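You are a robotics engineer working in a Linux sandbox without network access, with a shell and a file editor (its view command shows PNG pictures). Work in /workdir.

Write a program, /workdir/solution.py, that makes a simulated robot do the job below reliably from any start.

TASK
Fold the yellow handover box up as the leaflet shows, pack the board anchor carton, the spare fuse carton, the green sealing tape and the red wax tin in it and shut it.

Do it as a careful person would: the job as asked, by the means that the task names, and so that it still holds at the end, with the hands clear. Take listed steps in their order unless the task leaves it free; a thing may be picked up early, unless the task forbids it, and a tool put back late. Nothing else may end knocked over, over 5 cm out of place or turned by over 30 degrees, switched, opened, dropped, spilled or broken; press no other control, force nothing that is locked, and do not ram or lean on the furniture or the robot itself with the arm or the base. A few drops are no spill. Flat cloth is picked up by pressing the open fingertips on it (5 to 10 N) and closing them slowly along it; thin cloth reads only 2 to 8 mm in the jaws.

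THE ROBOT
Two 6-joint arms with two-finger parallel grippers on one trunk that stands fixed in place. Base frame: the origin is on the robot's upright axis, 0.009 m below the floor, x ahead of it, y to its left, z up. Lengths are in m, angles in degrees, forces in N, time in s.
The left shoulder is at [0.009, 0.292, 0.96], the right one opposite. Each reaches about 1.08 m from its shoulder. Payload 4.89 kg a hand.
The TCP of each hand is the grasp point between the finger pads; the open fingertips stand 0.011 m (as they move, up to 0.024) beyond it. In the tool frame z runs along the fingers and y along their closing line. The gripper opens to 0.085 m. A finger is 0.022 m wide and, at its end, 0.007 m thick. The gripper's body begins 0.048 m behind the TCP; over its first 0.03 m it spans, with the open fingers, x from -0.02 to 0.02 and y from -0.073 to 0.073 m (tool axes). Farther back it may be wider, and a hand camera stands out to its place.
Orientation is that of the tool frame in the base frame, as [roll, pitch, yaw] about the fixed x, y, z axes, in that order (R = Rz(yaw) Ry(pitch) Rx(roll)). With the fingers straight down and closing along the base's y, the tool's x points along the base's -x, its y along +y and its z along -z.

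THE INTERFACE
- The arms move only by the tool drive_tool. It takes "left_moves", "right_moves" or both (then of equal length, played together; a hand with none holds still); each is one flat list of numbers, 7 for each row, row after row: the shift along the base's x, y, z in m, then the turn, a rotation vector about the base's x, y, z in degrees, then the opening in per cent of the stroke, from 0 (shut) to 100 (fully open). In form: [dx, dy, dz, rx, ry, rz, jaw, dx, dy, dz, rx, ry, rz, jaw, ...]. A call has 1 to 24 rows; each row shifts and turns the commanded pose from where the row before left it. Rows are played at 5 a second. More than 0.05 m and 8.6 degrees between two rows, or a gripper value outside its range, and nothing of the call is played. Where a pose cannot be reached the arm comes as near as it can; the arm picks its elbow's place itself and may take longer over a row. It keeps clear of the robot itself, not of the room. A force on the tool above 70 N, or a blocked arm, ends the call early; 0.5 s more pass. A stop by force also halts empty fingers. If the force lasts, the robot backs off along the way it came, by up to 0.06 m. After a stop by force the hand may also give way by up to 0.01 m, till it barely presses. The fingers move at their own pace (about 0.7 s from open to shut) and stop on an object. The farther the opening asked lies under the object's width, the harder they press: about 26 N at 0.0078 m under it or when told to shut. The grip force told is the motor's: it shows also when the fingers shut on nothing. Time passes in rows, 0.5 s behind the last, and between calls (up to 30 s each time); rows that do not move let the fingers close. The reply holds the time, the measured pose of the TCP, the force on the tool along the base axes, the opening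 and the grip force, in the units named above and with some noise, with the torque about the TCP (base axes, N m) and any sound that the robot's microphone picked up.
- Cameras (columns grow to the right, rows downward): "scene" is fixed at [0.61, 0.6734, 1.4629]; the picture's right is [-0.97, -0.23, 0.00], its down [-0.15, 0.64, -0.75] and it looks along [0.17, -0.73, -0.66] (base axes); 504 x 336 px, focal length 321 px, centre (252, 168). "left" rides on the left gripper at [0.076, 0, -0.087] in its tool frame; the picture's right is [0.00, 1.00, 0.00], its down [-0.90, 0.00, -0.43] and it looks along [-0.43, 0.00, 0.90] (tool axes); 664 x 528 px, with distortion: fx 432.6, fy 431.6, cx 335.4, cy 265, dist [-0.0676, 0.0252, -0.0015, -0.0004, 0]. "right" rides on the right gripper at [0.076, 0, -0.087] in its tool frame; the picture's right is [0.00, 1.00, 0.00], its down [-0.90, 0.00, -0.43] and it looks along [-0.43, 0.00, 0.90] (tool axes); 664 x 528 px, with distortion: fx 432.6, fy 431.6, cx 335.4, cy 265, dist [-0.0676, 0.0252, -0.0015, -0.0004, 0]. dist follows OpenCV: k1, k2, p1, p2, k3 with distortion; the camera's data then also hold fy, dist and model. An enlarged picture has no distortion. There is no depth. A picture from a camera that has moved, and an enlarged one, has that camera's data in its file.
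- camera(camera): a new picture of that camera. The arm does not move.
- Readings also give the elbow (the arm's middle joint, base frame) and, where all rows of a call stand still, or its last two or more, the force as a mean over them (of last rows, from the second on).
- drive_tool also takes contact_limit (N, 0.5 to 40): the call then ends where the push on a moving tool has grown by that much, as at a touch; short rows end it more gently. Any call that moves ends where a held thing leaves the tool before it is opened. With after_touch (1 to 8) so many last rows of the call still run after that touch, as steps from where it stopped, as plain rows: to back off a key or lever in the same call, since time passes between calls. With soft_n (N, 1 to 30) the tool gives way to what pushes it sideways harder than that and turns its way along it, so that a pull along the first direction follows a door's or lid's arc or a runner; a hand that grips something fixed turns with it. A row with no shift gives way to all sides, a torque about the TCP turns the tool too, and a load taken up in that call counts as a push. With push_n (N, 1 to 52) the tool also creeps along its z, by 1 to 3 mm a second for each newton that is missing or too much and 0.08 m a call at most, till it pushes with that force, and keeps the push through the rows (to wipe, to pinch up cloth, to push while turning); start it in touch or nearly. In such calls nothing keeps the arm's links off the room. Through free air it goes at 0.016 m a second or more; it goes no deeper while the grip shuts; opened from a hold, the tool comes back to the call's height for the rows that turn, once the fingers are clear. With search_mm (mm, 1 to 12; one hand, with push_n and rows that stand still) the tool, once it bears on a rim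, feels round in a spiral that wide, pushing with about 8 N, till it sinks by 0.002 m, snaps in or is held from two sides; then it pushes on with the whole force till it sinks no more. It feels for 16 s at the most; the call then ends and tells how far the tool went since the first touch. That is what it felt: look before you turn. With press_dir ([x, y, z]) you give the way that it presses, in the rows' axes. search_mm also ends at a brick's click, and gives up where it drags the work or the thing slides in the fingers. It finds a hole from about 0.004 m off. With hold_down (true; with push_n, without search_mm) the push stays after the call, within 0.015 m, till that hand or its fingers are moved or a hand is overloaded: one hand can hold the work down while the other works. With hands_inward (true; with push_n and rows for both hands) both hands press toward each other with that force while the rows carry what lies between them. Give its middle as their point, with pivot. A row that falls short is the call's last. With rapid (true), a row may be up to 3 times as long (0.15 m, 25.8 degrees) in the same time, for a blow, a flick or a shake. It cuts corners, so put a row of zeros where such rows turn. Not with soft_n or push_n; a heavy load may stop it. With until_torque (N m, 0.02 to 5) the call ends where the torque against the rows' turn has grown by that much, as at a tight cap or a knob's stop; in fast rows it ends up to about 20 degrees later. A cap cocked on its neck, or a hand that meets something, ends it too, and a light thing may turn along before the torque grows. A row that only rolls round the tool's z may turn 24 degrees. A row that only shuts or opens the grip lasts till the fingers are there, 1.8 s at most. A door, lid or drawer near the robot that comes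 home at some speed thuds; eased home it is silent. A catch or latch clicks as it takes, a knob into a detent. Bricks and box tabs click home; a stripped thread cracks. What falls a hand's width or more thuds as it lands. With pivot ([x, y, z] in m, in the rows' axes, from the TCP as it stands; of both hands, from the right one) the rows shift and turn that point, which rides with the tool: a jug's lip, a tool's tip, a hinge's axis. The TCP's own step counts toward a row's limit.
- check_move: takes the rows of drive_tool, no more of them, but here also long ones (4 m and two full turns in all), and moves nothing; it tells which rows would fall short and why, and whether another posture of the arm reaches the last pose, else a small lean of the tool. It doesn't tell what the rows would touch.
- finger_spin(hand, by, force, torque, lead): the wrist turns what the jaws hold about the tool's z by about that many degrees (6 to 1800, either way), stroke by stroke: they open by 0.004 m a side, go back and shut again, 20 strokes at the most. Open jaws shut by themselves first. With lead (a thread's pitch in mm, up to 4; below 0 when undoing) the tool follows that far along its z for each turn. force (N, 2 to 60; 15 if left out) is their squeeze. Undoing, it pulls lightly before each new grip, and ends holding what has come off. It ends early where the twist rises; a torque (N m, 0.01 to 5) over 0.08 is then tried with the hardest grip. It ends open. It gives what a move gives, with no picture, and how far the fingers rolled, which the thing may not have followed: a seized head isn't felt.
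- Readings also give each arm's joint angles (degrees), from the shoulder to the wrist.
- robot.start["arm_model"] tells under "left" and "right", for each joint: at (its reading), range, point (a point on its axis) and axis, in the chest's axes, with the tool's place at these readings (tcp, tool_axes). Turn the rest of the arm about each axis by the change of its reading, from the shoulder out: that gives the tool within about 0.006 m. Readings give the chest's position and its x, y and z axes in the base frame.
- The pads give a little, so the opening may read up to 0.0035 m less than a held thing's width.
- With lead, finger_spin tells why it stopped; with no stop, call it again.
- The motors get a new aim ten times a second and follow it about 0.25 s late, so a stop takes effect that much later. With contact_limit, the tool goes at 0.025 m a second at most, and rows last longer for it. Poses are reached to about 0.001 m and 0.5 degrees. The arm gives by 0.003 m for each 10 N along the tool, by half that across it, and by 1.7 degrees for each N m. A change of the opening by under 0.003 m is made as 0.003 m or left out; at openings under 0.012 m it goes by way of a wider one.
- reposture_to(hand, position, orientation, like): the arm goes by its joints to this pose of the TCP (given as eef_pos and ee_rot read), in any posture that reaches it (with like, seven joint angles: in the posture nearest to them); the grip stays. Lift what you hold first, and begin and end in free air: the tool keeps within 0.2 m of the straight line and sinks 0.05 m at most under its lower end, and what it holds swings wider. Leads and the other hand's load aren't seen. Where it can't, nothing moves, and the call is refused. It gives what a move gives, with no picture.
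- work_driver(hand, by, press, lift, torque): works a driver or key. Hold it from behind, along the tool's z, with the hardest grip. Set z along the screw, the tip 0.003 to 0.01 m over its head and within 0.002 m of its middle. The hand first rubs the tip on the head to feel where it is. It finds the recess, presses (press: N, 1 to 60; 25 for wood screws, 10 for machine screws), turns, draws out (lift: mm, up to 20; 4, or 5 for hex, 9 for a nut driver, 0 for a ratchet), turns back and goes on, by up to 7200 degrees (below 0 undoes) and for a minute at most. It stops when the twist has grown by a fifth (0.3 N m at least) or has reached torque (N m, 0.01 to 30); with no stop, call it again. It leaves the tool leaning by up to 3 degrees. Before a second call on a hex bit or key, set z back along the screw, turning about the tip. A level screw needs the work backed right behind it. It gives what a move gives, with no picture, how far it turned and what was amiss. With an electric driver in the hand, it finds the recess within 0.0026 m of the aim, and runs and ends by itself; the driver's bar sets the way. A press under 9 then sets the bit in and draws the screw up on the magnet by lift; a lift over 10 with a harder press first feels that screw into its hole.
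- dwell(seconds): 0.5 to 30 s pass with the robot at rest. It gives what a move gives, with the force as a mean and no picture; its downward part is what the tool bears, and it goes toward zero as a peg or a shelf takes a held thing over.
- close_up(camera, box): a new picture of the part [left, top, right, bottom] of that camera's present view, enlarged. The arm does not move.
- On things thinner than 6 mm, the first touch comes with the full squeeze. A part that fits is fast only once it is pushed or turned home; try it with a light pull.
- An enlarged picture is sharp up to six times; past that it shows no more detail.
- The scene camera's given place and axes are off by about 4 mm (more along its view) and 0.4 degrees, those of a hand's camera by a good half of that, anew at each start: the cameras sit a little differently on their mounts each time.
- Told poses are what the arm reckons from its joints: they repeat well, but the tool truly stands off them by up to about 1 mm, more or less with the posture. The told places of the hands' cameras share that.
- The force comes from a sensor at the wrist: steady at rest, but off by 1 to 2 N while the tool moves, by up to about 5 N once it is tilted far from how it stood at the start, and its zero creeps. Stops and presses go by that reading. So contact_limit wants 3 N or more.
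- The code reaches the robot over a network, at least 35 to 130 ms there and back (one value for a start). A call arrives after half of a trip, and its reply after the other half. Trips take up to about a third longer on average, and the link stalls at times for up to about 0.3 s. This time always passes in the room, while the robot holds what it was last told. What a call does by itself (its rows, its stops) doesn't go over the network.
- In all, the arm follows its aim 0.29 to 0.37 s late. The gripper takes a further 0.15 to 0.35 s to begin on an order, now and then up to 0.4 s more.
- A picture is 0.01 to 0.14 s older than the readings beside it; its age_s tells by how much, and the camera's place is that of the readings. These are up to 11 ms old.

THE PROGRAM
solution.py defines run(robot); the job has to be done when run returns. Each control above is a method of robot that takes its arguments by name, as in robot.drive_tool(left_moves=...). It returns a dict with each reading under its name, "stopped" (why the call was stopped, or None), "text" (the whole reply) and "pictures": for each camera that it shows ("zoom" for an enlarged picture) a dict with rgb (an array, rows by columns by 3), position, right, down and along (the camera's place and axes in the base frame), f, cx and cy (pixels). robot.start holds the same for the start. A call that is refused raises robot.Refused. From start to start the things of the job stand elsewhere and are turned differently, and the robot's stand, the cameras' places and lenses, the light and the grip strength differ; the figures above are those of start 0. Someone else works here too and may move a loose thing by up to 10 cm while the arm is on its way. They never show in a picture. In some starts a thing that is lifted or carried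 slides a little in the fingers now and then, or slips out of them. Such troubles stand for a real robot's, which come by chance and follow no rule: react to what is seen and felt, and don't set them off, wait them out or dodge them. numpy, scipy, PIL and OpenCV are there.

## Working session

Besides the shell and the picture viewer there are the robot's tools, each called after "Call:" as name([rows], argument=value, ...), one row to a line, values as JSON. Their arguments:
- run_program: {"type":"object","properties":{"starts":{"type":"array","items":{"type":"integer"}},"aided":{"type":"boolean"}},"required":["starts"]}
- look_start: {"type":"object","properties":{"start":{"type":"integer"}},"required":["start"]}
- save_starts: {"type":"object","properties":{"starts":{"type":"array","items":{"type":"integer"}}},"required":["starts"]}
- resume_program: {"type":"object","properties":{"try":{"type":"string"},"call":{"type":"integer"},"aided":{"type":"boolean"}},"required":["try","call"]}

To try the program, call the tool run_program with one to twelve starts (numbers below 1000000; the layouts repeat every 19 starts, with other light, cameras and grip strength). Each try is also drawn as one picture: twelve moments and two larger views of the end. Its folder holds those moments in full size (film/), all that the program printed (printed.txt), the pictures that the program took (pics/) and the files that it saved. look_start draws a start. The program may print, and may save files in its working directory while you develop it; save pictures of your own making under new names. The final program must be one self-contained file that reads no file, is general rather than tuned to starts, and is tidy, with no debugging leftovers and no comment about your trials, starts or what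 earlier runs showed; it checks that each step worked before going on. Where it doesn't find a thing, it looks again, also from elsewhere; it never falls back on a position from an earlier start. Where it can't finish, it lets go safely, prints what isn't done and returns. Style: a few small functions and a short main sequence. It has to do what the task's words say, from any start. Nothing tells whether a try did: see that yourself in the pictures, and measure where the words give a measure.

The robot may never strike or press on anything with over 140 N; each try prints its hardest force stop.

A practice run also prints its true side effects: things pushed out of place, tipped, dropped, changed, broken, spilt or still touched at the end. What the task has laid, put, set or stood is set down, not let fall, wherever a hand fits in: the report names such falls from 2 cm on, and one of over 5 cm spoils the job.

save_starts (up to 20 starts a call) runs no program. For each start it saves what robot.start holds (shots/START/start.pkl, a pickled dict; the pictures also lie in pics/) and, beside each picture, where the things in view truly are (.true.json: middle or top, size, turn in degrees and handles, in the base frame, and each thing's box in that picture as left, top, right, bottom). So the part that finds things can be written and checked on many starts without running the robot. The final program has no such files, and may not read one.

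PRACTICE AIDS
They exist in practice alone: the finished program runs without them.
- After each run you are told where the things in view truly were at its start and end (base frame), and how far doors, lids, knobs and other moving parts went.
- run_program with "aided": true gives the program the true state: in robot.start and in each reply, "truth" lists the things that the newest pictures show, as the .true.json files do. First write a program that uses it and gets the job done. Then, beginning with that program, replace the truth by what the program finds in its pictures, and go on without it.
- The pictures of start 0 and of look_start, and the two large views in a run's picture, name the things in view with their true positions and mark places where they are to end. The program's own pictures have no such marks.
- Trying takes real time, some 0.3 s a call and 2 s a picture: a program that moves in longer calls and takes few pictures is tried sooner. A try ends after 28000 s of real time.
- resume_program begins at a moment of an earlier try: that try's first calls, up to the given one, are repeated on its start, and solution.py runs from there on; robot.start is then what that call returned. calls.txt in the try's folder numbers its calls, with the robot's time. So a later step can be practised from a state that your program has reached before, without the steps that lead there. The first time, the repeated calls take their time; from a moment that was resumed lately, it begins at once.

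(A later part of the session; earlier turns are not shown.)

Call:
resume_program(try="032_start7", call=216, aided=true)

```text
start 7: the program ran to its end; ended at 731 s after 175 calls; force stops 0; side effects: none; picture: runs/034_start7/film.png
truly, at the start (base frame, m): yellow handover box middle [0.736, 0.188, 0.739], turned 10.0 degrees; board anchor carton middle [0.86, -0.182, 0.76], turned -172.0 degrees; yellow handover box inside top [0.735, 0.189, 0.741], turned 10.0 degrees; spare fuse carton middle [0.942, -0.078, 0.76], turned -166.0 degrees; green sealing tape middle [0.844, -0.097, 0.759], turned -169.0 degrees; red wax tin middle [0.958, -0.163, 0.76], turned -169.0 degrees; yellow handover box lid middle [0.695, 0.426, 0.739], turned to 0.0 degrees (shut 90.0, open 0.0); yellow handover box back wall middle [0.715, 0.309, 0.739], turned to -0.0 degrees (shut 90.0, open 0.0); yellow handover box left lid wing middle [0.588, 0.411, 0.739], turned to 0.0 degrees (shut 90.0, open 0.0); yellow handover box left back ear middle [0.599, 0.289, 0.739], turned to 0.0 degrees (shut 90.0, open 0.0); yellow handover box right lid wing middle [0.801, 0.447, 0.739], turned to 0.0 degrees (shut 90.0, open 0.0); yellow handover box lid flap middle [0.676, 0.537, 0.739], turned to 0.0 degrees (shut 90.0, open 0.0); yellow handover box right back ear middle [0.831, 0.328, 0.739], turned to 0.0 degrees (shut 90.0, open 0.0); yellow handover box left front ear middle [0.64, 0.047, 0.739], turned to -0.0 degrees (shut 90.0, open 0.0); yellow handover box left side middle [0.619, 0.168, 0.739], turned to 0.0 degrees (shut 90.0, open 0.0); yellow handover box inner wall middle [0.766, 0.008, 0.739], turned to -0.0 degrees (shut 90.0, open 0.0)
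truly, at the end (base frame, m): yellow handover box middle [0.717, 0.074, 0.739], turned 10.0 degrees; yellow handover box wall top middle [0.733, -0.018, 0.793], turned to 83.3 degrees (shut 90.0, open 0.0); yellow handover box left front ear middle [0.672, -0.028, 0.766], turned to 89.6 degrees (shut 90.0, open 0.0); yellow handover box front wall middle [0.734, -0.021, 0.766], turned to 89.5 degrees (shut 90.0, open 0.0); yellow handover box left back ear middle [0.64, 0.156, 0.766], turned to 89.6 degrees (shut 90.0, open 0.0); yellow handover box back wall middle [0.701, 0.17, 0.766], turned to 87.7 degrees (shut 90.0, open 0.0); yellow handover box inner wall middle [0.732, -0.014, 0.767], turned to 95.9 degrees (shut 90.0, open 0.0); yellow handover box lid flap middle [0.732, -0.01, 0.766], turned to 86.3 degrees (shut 90.0, open 0.0); yellow handover box right back ear middle [0.763, 0.177, 0.766], turned to 89.6 degrees (shut 90.0, open 0.0); spares board middle [0.901, -0.13, 0.744], turned -169.0 degrees; yellow handover box lid middle [0.716, 0.081, 0.79], turned to 93.5 degrees (shut 90.0, open 0.0); yellow handover box left lid wing middle [0.633, 0.064, 0.769], turned to 95.1 degrees (shut 90.0, open 0.0); yellow handover box left side middle [0.627, 0.059, 0.766], turned to 89.5 degrees (shut 90.0, open 0.0); yellow handover box right lid wing middle [0.8, 0.092, 0.769], turned to 95.4 degrees (shut 90.0, open 0.0); yellow handover box right side middle [0.808, 0.09, 0.766], turned to 89.5 degrees (shut 90.0, open 0.0); box leaflet middle [1.059, 0.247, 0.871], turned -68.0 degrees
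truly, parts that move: yellow handover box lid turns from 90 (shut) to 0 (open) degrees: 0 at the start, 0 to 93.5 on the way, 93.5 at the end; yellow handover box back wall turns from 90 (shut) to 0 (open) degrees: -0 at the start, -0.1 to 87.7 on the way, 87.7 at the end; yellow handover box left lid wing turns from 90 (shut) to 0 (open) degrees: 0 at the start, 0 to 166.2 on the way, 95.1 at the end; yellow handover box left back ear turns from 90 (shut) to 0 (open) degrees: 0 at the start, 0 to 89.7 on the way, 89.6 at the end; yellow handover box right lid wing turns from 90 (shut) to 0 (open) degrees: 0 at the start, 0 to 166.2 on the way, 95.4 at the end; yellow handover box lid flap turns from 90 (shut) to 0 (open) degrees: 0 at the start, 0 to 94.9 on the way, 86.3 at the end; yellow handover box right back ear turns from 90 (shut) to 0 (open) degrees: 0 at the start, 0 to 89.6 on the way, 89.6 at the end; yellow handover box left front ear turns from 90 (shut) to 0 (open) degrees: -0 at the start, -0 to 89.7 on the way, 89.6 at the end
```

```bash
cd /workdir && ./lg
```

```text
218 wait | 0,0,1 y0.0 t0 fw=90 iw=93 lbe=82 lfe=90 ls=89 wt=86
219 R 19.9,189.8,15.5 g0.0 F 0.2,-1.3,0.8 | 0,0,1 y0.0 t0 rbe=80 rs=89 
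220 R 19.8,189.6,4.6 g0.0 F 1.0,-0.7,2.4 | 0,0,1 y0.0 t0  stopped in row 9 (right hand): touch
221 R 19.8,189.6,3.6 g0.0 F -2.2,-2.3,11.6 | 0,0,1 y0.0 t0  
222 R 19.9,189.5,3.2 g0.0 F -6.4,-5.5,26.4 | 0,0,1 y0.0 t0  
223 R 19.7,189.6,3.1 g0.0 F -2.4,-2.8,36.9 | 0,0,1 y0.0 t0  
224 R 19.7,189.5,3.0 g0.0 F 0.6,-1.5,38.7 | 0,0,1 y0.0 t0  
225 R 19.8,189.6,3.0 g0.0 F -0.2,-2.1,42.1 | 0,0,1 y0.0 t0  
227 snap | 0,0,1 y0.0 t0 
247 snap | 0,0,1 y0.0 t0 rlw=97
267 snap | 0,0,1 y0.0 t0 llw=97
292 R 0.8,-10.3,4.1 g0.0 F -0.8,-0.4,1.7 | 0,0,1 y0.0 t0 lf=54 stopped in row 9 (right hand): touch
298 snap | 0,0,1 y0.0 t0 
== checkpoint wings 298
299 wait | 0,0,1 y0.0 t0 
300 L -0.0,369.8,72.5 g36.0 F 1.0,0.7,-0.2 | 0,0,1 y0.0 t0  
301 L 0.5,342.1,19.3 g2.8 F 1.9,1.6,0.1 | 0,0,1 y0.0 t0 lf=62 
302 L -0.0,160.1,202.2 g2.8 F -0.2,0.5,2.8 | 0,0,1 y0.0 t0 l=79 lf=46 
303 wait | 0,0,1 y0.0 t0 
304 L -0.4,37.9,242.6 g3.2 F -2.7,2.4,-1.2 | 0,0,1 y0.0 t0 bw=79 iw=96 lbe=89 lf=30 rbe=89 wt=83 the right wrist leant on something, up to 4 N
305 wait | 0,0,1 y0.0 t0 bw=81
306 L 0.3,141.2,233.5 g30.0 F -0.3,-1.2,0.9 | 0,0,1 y0.0 t0 lbe=85 l=42 lf=50 rbe=85 the right wrist leant on something, up to 4 N
307 L -0.2,99.8,277.0 g30.0 F 0.3,-0.9,0.8 | 0,0,1 y0.0 t0 bw=39 
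308 L -0.2,299.8,330.8 g85.2 F 0.1,-0.4,0.2 | 0,0,1 y0.0 t0  
309 R 0.7,-10.0,4.1 g0.0 F 0.5,-0.3,3.5 | 0,0,1 y0.0 t0  
310 R 1.2,-10.2,111.9 g0.0 F 0.4,-0.9,0.8 | -1,1,1 y0.0 t0  
311 wait | -1,1,1 y0.0 t0 
312 R -40.3,-230.1,150.0 g85.2 F -0.7,0.8,0.5 | -1,1,1 y0.0 t0  
313 snap | -1,1,1 y0.0 t0 
== checkpoint back 313
316 snap | -1,1,1 y0.0 t0 
317 wait | -0,0,1 y0.0 t0 
318 R 196.0,-277.1,51.7 g67.2 F 0.9,-0.7,0.7 | -0,0,1 y0.0 t0  
319 R 195.9,-277.2,21.1 g67.2 F 0.7,-0.5,0.2 | -0,0,1 y0.0 t0  
320 R 196.5,-277.2,17.6 g51.2 F 0.4,-0.5,0.4 | -0,0,1 y0.0 t0  
19.6
321 R -44.3,37.4,82.3 g51.2 F 0.5,-1.2,-0.7 | -0,0,1 y0.0 t0  
322 R -43.9,37.4,18.7 g51.2 F 0.9,0.0,0.2 | -0,0,1 y0.0 t0  
323 R -44.0,37.3,8.8 g51.2 F 0.1,-0.2,1.3 | -0,0,1 y0.0 t0  stopped in row 8 (right hand): touch
324 R -44.4,37.4,10.6 g60.0 F -0.1,-0.8,0.8 | -0,0,1 y0.0 t0  
325 R -44.5,37.2,110.6 g60.0 F 0.5,0.0,-0.9 | -0,0,1 y0.0 t0  
326 wait | -0,0,1 y0.0 t0 
327 R 194.5,-190.3,50.9 g57.2 F 1.0,0.0,1.2 | -0,0,1 y0.0 t0  
328 R 194.3,-190.2,21.0 g57.2 F 0.7,-0.6,0.3 | -0,0,1 y0.0 t0  
329 R 194.9,-190.3,18.5 g41.2 F 0.3,-0.6,1.2 | -0,0,1 y0.0 t0  
18.3
330 R 33.4,39.5,19.0 g41.2 F 0.5,-1.1,-0.8 | -0,0,1 y0.0 t0  
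331 R 33.3,39.4,9.7 g41.2 F 1.0,-0.2,0.8 | 1,0,1 y0.0 t0  stopped in row 8 (right hand): touch
332 R 33.0,39.4,11.1 g50.4 F 0.9,-0.1,0.2 | 1,0,1 y0.0 t0  
333 R 32.6,39.3,111.0 g50.4 F 1.1,-0.4,-0.5 | 1,0,1 y0.0 t0  
334 wait | 1,0,1 y0.0 t0 
335 R 97.2,-278.5,51.1 g61.6 F -0.4,0.2,0.2 | 1,0,1 y0.0 t0  
336 R 96.7,-278.0,20.8 g61.6 F 0.6,0.5,0.8 | 1,0,1 y0.0 t0  
337 R 96.7,-278.0,17.8 g45.2 F 0.1,0.5,1.1 | 1,0,1 y0.0 t0  
14.4
338 R -32.6,-31.2,18.2 g45.2 F -0.1,0.1,-0.2 | 1,0,1 y0.0 t0  
339 R -33.1,-31.1,8.9 g45.2 F 0.1,0.7,1.1 | 1,0,1 y0.0 t0  stopped in row 8 (right hand): touch
340 R -33.1,-31.1,10.5 g54.4 F 0.5,0.7,0.3 | 1,0,1 y0.0 t0  
341 R -32.8,-31.4,110.5 g54.4 F 0.4,0.2,-0.3 | 1,0,1 y0.0 t0  
342 wait | 1,0,1 y0.0 t0 
343 R 95.7,-192.1,51.7 g67.2 F 0.9,1.0,0.5 | 1,0,1 y0.0 t0  
344 R 95.6,-192.2,22.1 g67.2 F 0.5,0.6,0.2 | 1,0,1 y0.0 t0  
345 R 95.5,-192.3,18.0 g50.0 F 0.5,0.5,0.5 | 1,0,1 y0.0 t0  
23.2
346 R 44.5,-30.3,18.9 g50.0 F 0.4,0.3,0.0 | 1,0,1 y0.0 t0  
347 R 44.9,-30.5,9.3 g50.0 F 0.1,0.1,-0.2 | 1,0,1 y0.0 t0  stopped in row 8 (right hand): touch
348 R 44.9,-30.5,11.0 g58.0 F 0.0,-0.3,-0.1 | 1,0,1 y0.0 t0  
349 R 45.0,-30.6,110.8 g58.0 F 0.3,0.5,-0.7 | 1,0,1 y0.0 t0  
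350 wait | 1,0,1 y0.0 t0 
351 R -40.0,-230.2,150.4 g85.2 F -0.3,0.8,0.5 | 1,0,1 y0.0 t0  
352 snap | 1,0,1 y0.0 t0 
== checkpoint packed 352
353 wait | 0,0,1 y0.0 t0 
354 R -0.0,-90.9,64.1 g0.0 F -1.0,-0.3,1.9 | 0,0,1 y0.0 t0  
355 R -0.3,-91.0,57.2 g0.0 F -4.8,-0.7,18.6 | 0,0,1 y0.0 t0  
356 R -0.2,-91.1,57.0 g0.0 F -6.7,-1.1,25.2 | 0,0,1 y0.0 t0  
357 L -0.5,300.1,330.3 g85.2 F 0.1,-0.0,0.5 | 0,0,1 y0.0 t0  
358 wait | 0,0,1 y0.0 t0 
359 L -0.1,210.7,151.9 g52.0 F 0.6,1.2,-0.1 | 0,0,1 y0.0 t0  
360 L 0.3,190.4,61.8 g52.0 F 1.5,0.9,0.2 | 0,0,1 y0.0 t0  
361 snap | 0,0,1 y0.0 t0 
362 L 0.3,160.9,62.3 g52.0 F 1.3,2.1,-0.4 | 0,0,1 y0.0 t0 bw=42 l=44 
363 L 0.3,134.4,71.4 g52.0 F 1.8,1.6,-0.4 | 0,0,1 y0.0 t0 bw=56 lbe=87 l=48 rbe=87 
364 L -0.4,107.5,73.3 g52.0 F 1.1,1.8,0.1 | 0,0,1 y0.0 t0 bw=67 lbe=88 l=56 rbe=88 
365 L -0.3,81.7,66.9 g52.4 F 2.1,3.4,1.0 | 0,0,1 y0.0 t0 bw=87 lbe=89 llw=95 l=52 rbe=89 rlw=95 
== checkpoint upright 365
366 R 0.0,-91.1,57.7 g0.0 F -2.1,-1.2,11.0 | 0,0,1 y0.0 t0  
367 R -0.2,-111.9,161.6 g0.0 F -1.7,-1.6,3.6 | 1,-5,1 y0.0 t0 bw=82 l=56 
368 L -1.1,77.5,60.3 g49.6 F 1.6,1.2,0.5 | 1,-5,1 y0.0 t0 bw=85 l=69 
369 R 0.3,-93.5,125.2 g0.0 F -2.4,-0.6,4.1 | 1,-5,1 y0.0 t0 lf=53 
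370 R 0.1,-90.1,115.2 g0.0 F -2.2,-2.5,3.8 | -0,-3,1 y0.0 t0 l=70 lf=65 
371 R 0.3,-87.6,112.3 g0.0 F -2.2,-2.7,4.6 | -0,-3,1 y0.0 t0 lf=72 
372 R -0.3,-84.4,109.0 g0.0 F -1.5,-4.3,4.8 | -0,-3,1 y0.0 t0 lf=79 
373 R 0.3,-80.5,106.8 g0.0 F -1.8,-5.0,4.9 | 0,-2,1 y0.0 t0 lf=90 
374 snap | 0,-2,1 y0.0 t0 
375 R -0.2,-84.5,90.7 g0.0 F -1.7,-3.9,4.5 | 0,-2,1 y0.0 t0 bw=86 l=75 lf=92 
376 R -0.1,-87.0,78.5 g0.0 F -1.0,-4.5,5.4 | 0,-1,1 y0.0 t0 l=78 
377 R 0.3,-88.4,63.5 g0.0 F -2.9,-3.2,4.7 | 0,-1,1 y0.0 t0 bw=87 l=83 
378 L -0.7,76.0,54.9 g49.6 F 1.0,4.2,-0.2 | 0,-1,1 y0.0 t0  
379 R 0.1,-138.1,98.4 g0.0 F -1.9,-0.3,2.9 | 0,-2,1 y0.0 t0  
380 L -0.3,75.7,55.1 g49.6 F 0.8,1.7,3.2 | 0,-2,1 y0.0 t0 l=84 
381 L -0.2,74.6,53.0 g47.2 F 1.9,-0.6,4.1 | 0,-2,1 y0.0 t0 l=89 lf=90 
382 L 0.0,74.4,51.6 g47.2 F 0.1,1.4,5.3 | 0,-2,1 y0.0 t0 bw=88 l=93 lf=87 
383 wait | 0,-2,1 y0.0 t0 
384 L -0.7,104.4,149.0 g46.8 F 0.3,0.0,-0.3 | 0,-2,1 y0.0 t0  
385 wait | 0,-2,1 y0.0 t0 
386 L -40.0,230.5,150.9 g85.2 F 0.3,-0.1,0.7 | 0,-2,1 y0.0 t0  
387 wait | 0,-2,1 y0.0 t0 
388 R -39.9,-230.4,150.5 g85.2 F 0.6,0.4,-0.3 | 0,-2,1 y0.0 t0  
389 snap | 0,-2,1 y0.0 t0 
390 wait | 0,-2,1 y0.0 t0 
391 snap | 0,-2,1 y0.0 t0 
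== checkpoint shut 391
```

```bash
cd /workdir && ls && cat mk.py lg && ls dev tmp
```

```text
__pycache__
dev
geo.py
lg
mk.py
mk.sh
mont.py
pics
runs
shots
solution.py
start0
tmp
#!/usr/bin/env python3
"""mk.py [runNNN:checkpoint] files... -> solution.py"""
import sys,glob,pickle,py_compile
a=sys.argv[1:]; head='RESUME=None; CALL0=0\n'
if ':' in a[0]:
    r,c=a.pop(0).split(':'); d=glob.glob('/workdir/runs/%s_*'%r)[0]; b=open(d+'/cp_%s.pkl'%c,'rb').read(); n=pickle.loads(b)['n']
    head='RESUME=%r; CALL0=%d\n'%(b,n); print('resume',d.split('/')[-1],n)
open('/workdir/solution.py','w').write(head+''.join(open('/workdir/dev/%s.py'%f).read()+'\n' for f in a))
py_compile.compile('/workdir/solution.py',doraise=True)
#!/bin/bash
cat $(ls -d /workdir/runs/* | tail -${1:-1} | head -1)/log.txt
dev:
core.py
dbg.py
e1.py
e2.py
e3.py
e4.py
e5.py
e6.py
e7.py
e8.py
fold.py
front.py
lib.py
lid.py
vis.py
x1.py
x2.py
x3.py
x4.py
x5.py
x6.py
x7.py
x8.py
x9.py

tmp:
all0.png
all1.png
m.png
rect.png
top.py
```

```bash
cd /workdir && cat dev/core.py dev/fold.py
```

```text
import re

import numpy as np
import cv2
from scipy.spatial.transform import Rotation

X, Y, Z = np.eye(3)
CARD = 2.8
HALF_X, HALF_Y = 91.5, 96.5
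EAR_Y = 93.2


def unit(v):
    return np.asarray(v, float) / np.linalg.norm(v)


def sin(deg):
    return np.sin(np.radians(deg))


def cos(deg):
    return np.cos(np.radians(deg))


def turn(axis, deg):
    return Rotation.from_rotvec(unit(axis) * deg, degrees=True).as_matrix()


def pointing(camera_side, lean_to=X, lean=0.0):
    """Tool axes: fingers down, the camera on the given side, then the wrist leaning toward lean_to."""
    x = unit(camera_side)
    return turn(np.cross(Z, lean_to), lean) @ np.column_stack([x, np.cross(-Z, x), -Z])


def finger_length(gap):
    return np.interp(gap, [0, 8, 21, 32, 43, 54, 64, 75, 85], [24.3, 24.6, 24.3, 23.6, 22.4, 20.6, 18.3, 15.1, 11.3])


def pose(point, axes, gap=0.0, finger=None):
    """Way point that puts the fingertips' middle, or the pad edge of the finger on that side, at point."""
    tcp = np.asarray(point, float) - finger_length(gap) * axes[:, 2]
    if finger is not None:
        tcp = tcp - np.sign(axes[:, 1] @ finger) * axes[:, 1] * gap / 2
    return tcp, axes, gap


class Failed(Exception):
    pass


class Rig:
    """The two hands, driven in millimetres in a movable work frame."""

    def __init__(self, robot):
        self.robot = robot
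        self.origin, self.axes = np.zeros(3), np.eye(3)
        self.reading = robot.dwell(seconds=0.5)
        self.aim = {hand: self.measured(hand) for hand in ("left", "right")}
        self.heard = ""

    def measured(self, hand):
        axes = Rotation.from_euler("xyz", self.reading[hand + "_ee_rot"], degrees=True).as_matrix()
        return np.array(self.reading[hand + "_eef_pos"]) * 1000, axes, min(85, self.gap(hand))

    def gap(self, hand):
        return self.reading[hand + "_opening"] * 1000

    def force(self, hand):
        return self.axes.T @ self.reading[hand + "_contact_force"]

    def local(self, way_point):
        tcp, axes, gap = way_point
        return self.axes.T @ (tcp - self.origin), self.axes.T @ axes, gap

    def tip(self, hand, finger=None):
        tcp, axes, gap = self.local(self.measured(hand))
        return tcp - pose((0, 0, 0), axes, gap, finger)[0]

    def shifted(self, hand, by=(0, 0, 0), gap=None):
        tcp, axes, old_gap = self.local(self.aim[hand])
        return tcp + by, axes, old_gap if gap is None else gap

    def wait(self, seconds):
        self.reading = self.robot.dwell(seconds=seconds)

    def rows(self, hand, path, step):
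        rows, aims = [], []
        p0, r0, g0 = self.aim[hand]
        for tcp, axes, gap in path:
            p1, r1 = self.origin + self.axes @ tcp, self.axes @ axes
            spin = Rotation.from_matrix(r1 @ r0.T).as_rotvec(degrees=True)
            n = int(max(np.linalg.norm(p1 - p0) / step, np.linalg.norm(spin) / 8)) + 1
            for i in range(1, n + 1):
                g = g0 + (gap - g0) * i / n
                rows.append([*(p1 - p0) / n / 1000, *spin / n, np.clip(g / 0.85, 0, 100)])
                aims.append((p0 + (p1 - p0) * i / n, Rotation.from_rotvec(spin * i / n, degrees=True).as_matrix() @ r0, g))
            p0, r0, g0 = p1, r1, gap
        return rows, aims

    def move(self, hand, *path, step=30, **options):
        """Drives through the way points; False if the move was stopped on the way."""
        rows, aims = self.rows(hand, path, step)
        for i in range(0, len(rows), 24):
            moves = np.ravel(rows[i:i + 24]).tolist()
            self.reading = self.robot.drive_tool(**{hand + "_moves": moves}, **options)
            self.aim[hand] = aims[i:i + 24][-1]
            short = re.findall(r"short by ([\d.]+) m and ([\d.]+) deg", self.reading["text"])
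            for each in self.aim if self.reading["stopped"] else [hand] if short else []:
                self.aim[each] = (*self.measured(each)[:2], self.aim[each][2])
            self.heard += " ".join(re.findall(r"heard: (.*)", self.reading["text"]))
            if any(float(way) > 0.004 or float(angle) > 6 for way, angle in short):
                raise Failed(f"the {hand} hand does not reach")
            if self.reading["stopped"]:
                if "contact_limit" not in options and "left the tool" not in self.reading["text"]:
                    raise Failed(f"the {hand} hand was stopped")
                return False
        return True

    def travel(self, hand, goal):
        """From free air to the goal, over the higher of the two, the camera passing on the robot's side."""
        self.wait(0.5)
        self.aim[hand] = (*self.measured(hand)[:2], self.aim[hand][2])
        start = self.shifted(hand)
        height = max(start[0][2], goal[0][2])
        path = [(np.append(tcp[:2], height), axes, gap) for tcp, axes, gap in (start, goal)]
        headings = [np.degrees(np.arctan2(-axes[1, 0], -axes[0, 0])) for _, axes, _ in path]
        if abs(headings[1] - headings[0]) > 120:
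            path.insert(1, ((path[0][0] + path[1][0]) / 2, pointing(turn(Z, np.mean(headings)) @ -X), goal[2]))
        self.move(hand, *path, goal)

def hold_down(rig, hand, point, axes, force=40):
    """Presses the shut fingers on the card at point."""
    spot = np.array([*point, CARD + 5])
    rig.travel(hand, pose(spot + 8 * Z, axes))
    free = rig.force(hand)
    if rig.move(hand, pose(spot - 10 * Z, axes), step=2, contact_limit=4):
        raise Failed("the card is not under the holding hand")
    for share in (0.4, 0.8, 1, 1):
        excess = rig.force(hand) - free - share * force * Z
        rig.move(hand, rig.shifted(hand, excess * (0.3, 0.3, 0.5)), step=4)


def let_go(rig, hand):
    tcp, axes, gap = rig.local(rig.measured(hand))
    rig.move(hand, (tcp + 2 * Z, axes, gap), step=8)
    rig.move(hand, (tcp + 110 * Z, axes, gap))


def stand_by(rig, hand):
    rig.travel(hand, pose((-40, 230 if hand == "left" else -230, 150), pointing(-X), 85))


def swing(hinge, out, radius, angle, behind=0.0):
    """The point of a panel that is folded up by angle about its hinge; behind is the way off its outer side."""
    return hinge + radius * (cos(angle) * out + sin(angle) * Z) + behind * (sin(angle) * out - cos(angle) * Z)


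def pry_up(rig, hand, axes, hinge, out, width, to, press=10, give=0.0):
    """Lifts a flat panel by pressing one pad against its edge and going along that edge's arc."""
    def at(radius, angle=0, up=0.0):
        return pose(swing(hinge, out, radius - give * min(angle / 25, 1), angle) + (up - CARD / 2) * Z, axes, 85, out)

    for attempt in range(3):
        rig.travel(hand, at(width + 7, up=70))
        rig.move(hand, at(width + 7, up=5))
        free = rig.force(hand)
        rig.move(hand, at(width + 7, up=-2.5), step=3)
        level = rig.tip(hand, out)[2]
        rig.move(hand, at(width + 7, up=level - 2), at(width - 0.45 * press, up=level - 2), step=3)
        radius = (rig.tip(hand, out) - hinge) @ out - 0.45 * press
        rig.move(hand, at(radius, up=level - 1))
        for angle in (4, *np.linspace(10, to, 6)):
            rig.move(hand, at(radius, angle - 3, level - 0.5), at(radius, angle, level - 0.5), step=3)
            pressure = (rig.force(hand) - free) @ (cos(angle) * out + sin(angle) * Z)
            if pressure < 2:
                break
            radius -= np.clip((press - pressure) * 0.25, -1.5, 1.5)
        else:
            rig.wait(2)
            rig.move(hand, at(width + 12, to), step=4)
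            return
        press += 2
    raise Failed("a panel could not be lifted")


def bend_over(rig, hand, axes, hinge, out, width, to):
    """Pushes a half raised panel over to that angle and lets it spring back slowly."""
    def at(angle):
        if angle < 95:
            point = swing(hinge, out, width, angle, CARD / 2) + 12 * axes[:, 2]
        else:
            point = swing(hinge, out, width - 12, angle, CARD / 2)
        return pose(point, axes, 85, out)

    outside = hinge + (width + 8) * out
    rig.move(hand, pose(outside + width * Z, axes, 85, out), pose(outside + 4 * Z, axes, 85, out))
    rig.move(hand, *[at(a) for a in np.linspace(20, to, 20)], step=12)
    rig.wait(4)
    rig.move(hand, *[at(a) for a in np.linspace(to, 45, 12)], pose(outside + 75 * Z, axes, 85, out))


def fold_panel(rig, hand, camera_side, hinge, out, width, to):
    axes = pointing(camera_side, out, 6)
    hinge = np.array([*hinge, CARD / 2])
    pry_up(rig, hand, axes, hinge, out, width, 55)
    bend_over(rig, hand, axes, hinge, out, width, to)


def fold_ear(rig, hand, side, end, to):
    """Grips an ear and turns it round its hinge, with the side wall leaning out so that the ear clears the floor."""
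    def at(angle, gap=0, lean=7, away=(0, 0, 0)):
        along = cos(angle) * end * Y - sin(angle) * side * X
        point = turn(side * Y, lean) @ (40 * along + 26 * Z) + (side * HALF_X, end * EAR_Y, CARD / 2)
        return *pose(point + away, pointing(side * along, side * X, lean))[:2], gap

    beside = 24 * side * X
    rig.travel(hand, at(0, 85, 0, beside - 10 * Z))
    rig.move(hand, at(0, 30, 4, beside / 3), at(0, 8), at(0), at(0), at(0), step=5)
    rig.move(hand, *[at(a) for a in np.linspace(0, to, 20)])
    rig.wait(4)
    rig.move(hand, *[at(a) for a in np.linspace(to, 82, 9)], at(82, lean=2), at(82, 25, 2), at(82, 25, 2))
    rig.move(hand, at(82, 25, 2, 60 * Z))
```

```bash
cd /workdir && cat dev/front.py dev/lid.py dev/dbg.py dev/vis.py
```

```text
FRONT_HINGE = np.array([0, -HALF_Y, CARD / 2])


def inner_wall(wall, top, inner, reach, behind=0.0):
    """A point of the inner wall, for the angles of the front wall's three creases."""
    fold = swing(swing(FRONT_HINGE, -Y, 53.1, wall), -Y, 6.7, wall + top)
    return swing(fold, -Y, reach, wall + top + inner, behind)


def crease_front(rig):
    def scoop(angle, radius=110, depth=22):
        return pose(swing(FRONT_HINGE, -Y, radius, angle) + depth * leaning[:, 2], leaning, 55, -Y)

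    def grip(wall, top, inner, gap=0):
        return pose(inner_wall(wall, top, inner, 28), pointing(-X, Y, wall + top + inner - 90), gap)

    leaning = pointing(-X, -Y, 25)
    pry_up(rig, "right", pointing(-X, -Y, 6), FRONT_HINGE, -Y, 109.5, 45, press=8, give=2.5)
    rig.move("right", scoop(45, 125, 0), scoop(25, 125, 10), scoop(13, 120))
    snap(rig,(0,-150,30),110)
    rig.move("right", *[scoop(a) for a in np.linspace(13, 57, 8)], step=10)
    rig.move("right", grip(51, 7, 7, 20), *[grip(51, 7, 7)] * 5, step=5)
    rig.move("right", grip(25, 10, 35), grip(4, 11, 85), step=8)
    rig.wait(3)
    rig.move("right", grip(35, 5, 60), grip(70, 0, 30), step=8)
    rig.wait(3)
    rig.move("right", grip(37, 0, 48), *[grip(37, 0, 48, 30)] * 3)
    rig.move("right", rig.shifted("right", 40 * Z))


def straddle(inside, outside):
    """Way point with one fingertip on each of two points, astride a corner of the box."""
    span = inside - outside
    out = -np.sign(span[1]) * Y
    return pose(outside, pointing(-X, out, np.degrees(np.arctan2(span[2], abs(span[1])))), np.linalg.norm(span), out)


def roll_front(rig):
    def outside(z):
        return np.array([0, -HALF_Y - CARD / 2, z])

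    span = inner_wall(90, 4, 66, 38, 3) - outside(41)
    tips = [inner_wall(wall, 2, inner, 38, 3) for wall, inner in ((37, 48), (52, 56), (70, 62), (90, 68))]
    tips = [tips[0] + (0, -35, 60), tips[0] + (0, -25, 0), *tips]
    rig.move("right", *[straddle(tip, tip - span) for tip in tips[:2]])
    snap(rig,(0,-110,30),110)
    for tip in tips[2:]: rig.move("right", straddle(tip, tip - span), step=6)
    checkpoint(rig,'over')
    for top, inner, z in ((10, 80, 41), (15, 95, 38), (25, 105, 33), (40, 110, 26), (55, 110, 20), (70, 110, 18)):
        if rig.force("right")[2] > 35:
            raise Failed("the inner wall jams")
        rig.move("right", *[straddle(inner_wall(90, top, inner, 38, 1.4), outside(z))] * 2, step=4)
    rig.move("right", *[rig.shifted("right", gap=0)] * 4)
BACK_HINGE = np.array([0, HALF_Y, CARD / 2])
LID_START, LID_LENGTH, WING_X = 149.7, 183.0, 87.0


def on_lid(wall, lid, reach, behind=0.0):
    return swing(swing(BACK_HINGE, Y, 53.2, wall), Y, reach, wall + lid, behind)


def on_flap(wall, lid, flap, reach, behind=0.0):
    return swing(on_lid(wall, lid, LID_LENGTH), Y, reach, wall + lid + flap, behind)


def crease_back(rig):
    def grip(wall, lid, flap, gap=0, reach=20):
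        return pose(on_flap(wall, lid, flap, reach), pointing(-X, Y, 90 - wall - lid - flap), gap)

    def through(start, end):
        rig.move("left", *[grip(*angles) for angles in np.linspace(start, end, 16)], step=20)
        rig.wait(3)

    rig.travel("left", grip(0, 0, 62, 36, 80))
    rig.move("left", grip(0, 0, 62, 36, 22), *[grip(0, 0, 62)] * 5, step=10)
    through((0, 0, 62), (3, 80, 45))
    through((3, 80, 45), (84, 22, 32))
    rig.move("left", *[grip(*angles) for angles in np.linspace((84, 22, 32), (42, 42, 50), 6)], *[grip(42, 42, 50, 30)] * 3)
    rig.move("left", grip(42, 42, 50, 30, 80))


def shut_lid(rig):
    def behind_lid(lid):
        return straddle(on_lid(90, lid, 45, CARD / 2), outside)

    def before_flap(lid, flap, off=4):
        return pose(on_flap(90, lid, flap, 21, off), pointing(-X, -Y, 55))

    outside = np.array([0, HALF_Y + CARD / 2, 46])
    span = on_lid(90, 50, 45, 3) - outside
    tips = [on_lid(wall, lid, 45, 3) for wall, lid in ((42, 42), (58, 46), (74, 48), (90, 50))]
    tips = [tips[0] + (0, 50, 90), tips[0] + (0, 30, 0), *tips]
    rig.travel("left", straddle(tips[0], tips[0] - span))
    rig.move("left", straddle(tips[1], tips[1] - span))
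    snap(rig,(0,0,80),200)
    for tip in tips[2:]: rig.move("left", straddle(tip, tip - span), step=6)
    checkpoint(rig,'upright')
    rig.move("right", rig.local(rig.measured("right")))
    rig.move("right", rig.shifted("right", (0, -10, 10)), rig.shifted("right", (0, -60, 20)), before_flap(66, 50, 50))
    rig.move("left", behind_lid(58), behind_lid(66), step=3)
    rig.move("right", before_flap(66, 50, 10), step=8)
    for flap in (62, 75, 88, 101): rig.move("right", before_flap(66, flap), step=3)
    snap(rig,(0,0,80),200)
    for lid in (71, 75, 79.5): rig.move("right", before_flap(lid, 101), step=4)
    rig.move("left", behind_lid(73), behind_lid(81), step=3)
    rig.move("right", rig.shifted("right", (0, -50, 35)), step=8)
    for lid in (86, 91, 96): rig.move("left", behind_lid(lid), step=3)
    rig.wait(4)
    rig.move("left", rig.shifted("left", (0, 6, 20)), rig.shifted("left", (0, 30, 100)), step=8)

# ---- development aids ----
import builtins, pickle, os
def print(*a):
    with open('log.txt','a') as f: builtins.print(*a,file=f)
def _f(v,n=0): return ','.join('%.*f'%(n,x) for x in v)
class Spy:
    def __init__(s,robot):
        s._r=robot; s.start=robot.start; s.Refused=robot.Refused; s.n=CALL0; s.truth={}; s.fresh=set(); s.rig=None; s.note(robot.start); s.quiet=False
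    def note(s,r):
        if r.get('truth'):
            s.fresh=set()
            for t in r['truth']:
                k=t['name'].replace('yellow handover box','').strip() or 'box'; s.truth[k]=t; s.fresh.add(k)
    def ang(s):
        b=s.truth.get('box'); g=s.rig
        if not b or g is None: return ''
        q=g.axes.T@(np.array(b['centre'])*1000-g.origin); yaw=b['yaw']-np.degrees(np.arctan2(g.axes[1,0],g.axes[0,0]))
        return '| %s y%.1f t%d '%(_f(q),yaw,b['tilt'])+s.changed()
    def changed(s):
        old=s.__dict__.setdefault('old',{}); out=[]
        for k,t in sorted(s.truth.items()):
            if 'now' in t and k in s.fresh and abs(t['now']-old.get(k,0))>0.7: old[k]=t['now']; out.append(''.join(w[0] for w in k.split())+'=%.0f'%t['now'])
        return ' '.join(out)
    def __getattr__(s,name):
        fn=getattr(s._r,name)
        def call(**kw):
            r=fn(**kw); s.n+=1; s.note(r); g=s.rig
            if name=='drive_tool' and g is not None:
                extra=[l for l in r['text'].split('\n') if not l.startswith(('left_','right_','chest','time_s','left joints','right joints'))]
                extra=' | '.join(extra).replace('the force on the tool changed by as much as was asked; the commanded pose now lies on the row\'s line, as far along as the tool got','touch')[:260]
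                g.reading=r
                for h in ('left','right'):
                    if h+'_moves' in kw and (extra or not s.quiet):
                        print(s.n,h[0].upper(),_f(g.tip(h),1),'g%.1f'%g.gap(h),'F',_f(g.force(h),1),s.ang(),extra)
            if name=='dwell' and g is not None and not s.quiet: print(s.n,'wait',s.ang())
            return r
        return call
def true_frame(rig):
    s=rig.robot; b=s.truth['box']; c=np.array(b['centre'])*1000; yaw=b['yaw']
    A=[];B=[]
    for k,q in (('left side',(-91.5,0)),('right side',(91.5,0)),('back wall',(0,96.5)),('front wall',(0,-96.5))):
        if k in s.fresh: A.append(q);B.append(np.array(s.truth[k]['pivot'][:2])*1000)
    A=np.array(A+[(0,0)]);B=np.array(B+[c[:2]])
    rig.axes=turn(Z,yaw); xy=(B-A@rig.axes[:2,:2].T).mean(0)
    z=rig.origin[2] or (b['foot_top_z'][0]*1000+b['foot_top_z'][1]*1000-2.8+c[2]-1.4)/3
    rig.origin=np.array([*xy,z])
def snap(rig,c=(0,0,30),r=170):
    s=rig.robot
    cam=SC[0] if SC else s.camera(camera='scene')['pictures']['scene']
    SC[:]=[cam]
    d=(rig.origin+rig.axes@np.array(c,float))/1000-cam['position']; z=d@cam['along']; u=cam['cx']+cam['f']*(d@cam['right'])/z; v=cam['cy']+cam['f']*(d@cam['down'])/z; w=cam['f']*r/1000/z
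    s.close_up(camera='scene',box=[int(max(0,u-w)),int(max(0,v-w/1.5)),int(min(504,u+w)),int(min(336,v+w/1.5))]); print(s.n,'snap',s.ang())
SC=[]
def checkpoint(rig,name):
    pickle.dump(dict(n=rig.robot.n,state={k:v for k,v in rig.__dict__.items() if k not in('robot','reading')}),open('cp_%s.pkl'%name,'wb')); print('== checkpoint',name,rig.robot.n)
def begin(robot):
    spy=Spy(robot); rig=Rig(spy); spy.rig=rig
    if RESUME: rig.__dict__.update(pickle.loads(RESUME)['state'])
    return rig
import json,numpy as np,cv2
from PIL import Image
def load(f):
    c=json.load(open(f.replace('.png','.json'))); c={k:(np.array(v) if isinstance(v,list) else v) for k,v in c.items()}
    c['rgb']=np.array(Image.open(f).convert('RGB')); return c
def proj(c,P):
    d=np.asarray(P,float)-c['position']; z=d@c['along']; x=d@c['right']/z; y=d@c['down']/z
    if 'dist' in c:
        k1,k2,p1,p2,k3=c['dist']; r=x*x+y*y; g=1+k1*r+k2*r*r+k3*r**3
        x,y=x*g+2*p1*x*y+p2*(r+2*x*x),y*g+p1*(r+2*y*y)+2*p2*x*y
    return np.stack([c['cx']+c['f']*x,c['cy']+c.get('fy',c['f'])*y],-1)
def rect(c,o,B,xs,ys,z=0):
    X,Y=np.meshgrid(xs,ys,indexing='ij'); P=o+X[...,None]*B[:,0]+Y[...,None]*B[:,1]+z*B[:,2]
    uv=(proj(c,P)-0.5).astype(np.float32)
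    return cv2.remap(c['rgb'],uv[...,0],uv[...,1],cv2.INTER_CUBIC)
```

```bash
cd /workdir && for f in x5 x6 x7 x8 x9; do echo "#### $f"; cat dev/$f.py; done
```

```text
#### x5
def run(robot):
    rig=begin(robot); h='left'
    for s in (-1,):
        out=s*X; axes=pointing(Y,out,6); hinge=np.array([s*HALF_X,30,CARD/2])
        def at(a,r=44): return pose(swing(hinge,out,r,a,CARD/2),axes,85,out)
        rig.move(h,rig.shifted(h,30*Z),pose(hinge+50*out+100*Z,axes,85,out),at(50))
        for to,wait in ((145,0),(145,10),(145,20),(172,0),(172,0),(172,10),(195,0),(195,10)):
            rig.move(h,*[at(a) for a in np.linspace(70,to,12)],step=12)
            if wait: rig.robot.dwell(seconds=wait); rig.move(h,at(to))
            rig.move(h,*[at(a) for a in np.linspace(to,60,10)],step=15)
            print('to',to,'wait',wait,rig.robot.truth['left side']['now'],rig.reading['time_s'])
        rig.robot.dwell(seconds=20); rig.move(h,at(60))
#### x6
def keep(rig,hand,f=42): rig.move(hand,*[rig.shifted(hand)]*3,push_n=f,press_dir=[0,0,-1],hold_down=True)
H=np.array([0,-HALF_Y,CARD/2])
def run(robot):
    rig=begin(robot); h='left'
    for s,g in ((1,140),(-1,146)):
        snap(rig); fold_ear(rig,'left',s,1,g)
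    snap(rig); stand_by(rig,'left'); let_go(rig,'right')
    hold_down(rig,'right',(-20,-185),pointing(-X,-Y,30),25); snap(rig); true_frame(rig)
    for s in (1,-1):
        fold_ear(rig,'left',s,-1,140); snap(rig)
    stand_by(rig,'left'); let_go(rig,'right'); stand_by(rig,'right'); snap(rig); true_frame(rig)
    hold_down(rig,'left',(0,0),pointing(-X,Y,40)); keep(rig,'left'); snap(rig)
    checkpoint(rig,'ears')
#### x7
def run(robot):
    rig=begin(robot); h='right'; snap(rig); true_frame(rig)
    crease_front(rig); checkpoint(rig,'creased')
    try: roll_front(rig)
    except Failed as e: print(e); snap(rig,(0,-90,30),110); return
    checkpoint(rig,'pinched')
    for k in range(2): rig.move(h,rig.shifted(h,-4*Z),step=2)
    p=rig.shifted(h,gap=25); rig.move(h,p,p,p); rig.move(h,rig.shifted(h,100*Z)); stand_by(rig,h); snap(rig,(0,-90,30),110)
    checkpoint(rig,'front')
#### x8
def run(robot):
    rig=begin(robot); h='right'
    def gap(g):
        try: p=rig.shifted(h,gap=g); rig.move(h,p,p,p)
        except Failed as e: print(e)
    gap(14)
    rig.move('left',rig.local(rig.measured('left'))); rig.move('left',rig.shifted('left',70*Z))
    A=pointing(-X,Y,60)
    rig.move('left',pose((55,0,90),A),pose((55,-101,75),A)); snap(rig,(0,-90,30),110)
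    rig.move('left',pose((55,-101,42),A),step=4); rig.wait(2)
    checkpoint(rig,'pressed')
    for g in (10.5,9.5,8.5,0):
        rig.move('left',pose((55,-101,66),A),step=4); gap(14); gap(g)
        for z in (58,53,48,43,38,33):
            rig.move('left',pose((55,-101,z),A),step=2)
        if rig.robot.truth['wall top']['now']>84: break
    rig.move('left',pose((55,-101,75),A),pose((55,0,90),A)); stand_by(rig,'left')
    gap(40)
    rig.move(h,rig.shifted(h,100*Z)); stand_by(rig,h); snap(rig,(0,-90,30),110)
    checkpoint(rig,'front')
#### x9
def keep(rig,hand,f=42): rig.move(hand,*[rig.shifted(hand)]*3,push_n=f,press_dir=[0,0,-1],hold_down=True)
def stage1(rig):
    h='right'; d=turn(Z,35)@-X; side=turn(Z,90)@d
    hold_down(rig,h,(20,190),pointing(side,d,28)); keep(rig,h); snap(rig,(0,150,30),200)
    rig.robot.quiet=True
    for s in (1,-1):
        fold_panel(rig,'left',Y,(s*WING_X,290),s*X,42,175); snap(rig,(0,150,30),200)
    fold_panel(rig,'left',-X,(0,LID_START+LID_LENGTH),Y,43.3,98)
    rig.move('left',pose((-50,430,150),pointing(-X),85))
    let_go(rig,h); hold_down(rig,h,(0,-10),pointing(side,d,20)); keep(rig,h);  snap(rig,(0,100,0),300); true_frame(rig)
    checkpoint(rig,'wings'); rig.robot.quiet=False
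    crease_back(rig); rig.move('left',pose((0,300,330),pointing(-X),85)); let_go(rig,h); stand_by(rig,h); snap(rig,(0,100,0),300)
    checkpoint(rig,'back')
def stage2(rig):
    h='right'; rig.robot.camera(camera='scene'); rig.robot.camera(camera='right'); snap(rig); true_frame(rig)
    for name,to in (('red wax tin',(-44,38)),('spare fuse carton',(34,38)),('board anchor carton',(-33,-31)),('green sealing tape',(45,-31))):
        t=rig.robot.truth[name]; c=rig.axes.T@(np.array(t['centre'])*1000-rig.origin); w=t['size'][1]*1000
        a=rig.axes.T@turn(Z,t['yaw'])@X if 'carton' in name else -X
        A=pointing(a*np.sign(-a[0]),-X,10 if 'tin' in name or 'fuse' in name else 0); B=A if a[1]==0 else turn(Z,-np.degrees(np.arctan(a[1]/a[0])))@A
        p=np.array([c[0],c[1],18]); q=np.array([*to,18-12+2.8])
        g=lambda p,A,gap: (*pose(p,A,w)[:2],gap)
        rig.travel(h,g(p+30*Z,A,w+16)); rig.move(h,g(p,A,w+16)); rig.move(h,*[g(p,A,w-4)]*3); print(rig.reading['right_grip_force'])
        rig.move(h,g(p+65*Z,A,w-4),g(q+74*Z,B,w-4),g(q+10*Z,B,w-4),step=20)
        rig.move(h,g(q-4*Z,B,w-4),step=2,contact_limit=4)
        rig.move(h,*[rig.shifted(h,gap=w+8)]*3); rig.move(h,rig.shifted(h,100*Z))
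    stand_by(rig,h); snap(rig); true_frame(rig)
    checkpoint(rig,'packed')
def stage3(rig):
    h='right'; A=pointing(-X,-Y,35)
    rig.travel(h,pose((0,-91,64),A)); rig.move(h,pose((0,-91,50),A),step=2); keep(rig,h,25)
    rig.move('left',pose((0,300,330),pointing(-X),85))
    shut_lid(rig); stand_by(rig,'left'); stand_by(rig,'right'); snap(rig); rig.wait(20); snap(rig)
    checkpoint(rig,'shut')
def run(robot):
    rig=begin(robot); stage1(rig); stage2(rig); stage3(rig)
```

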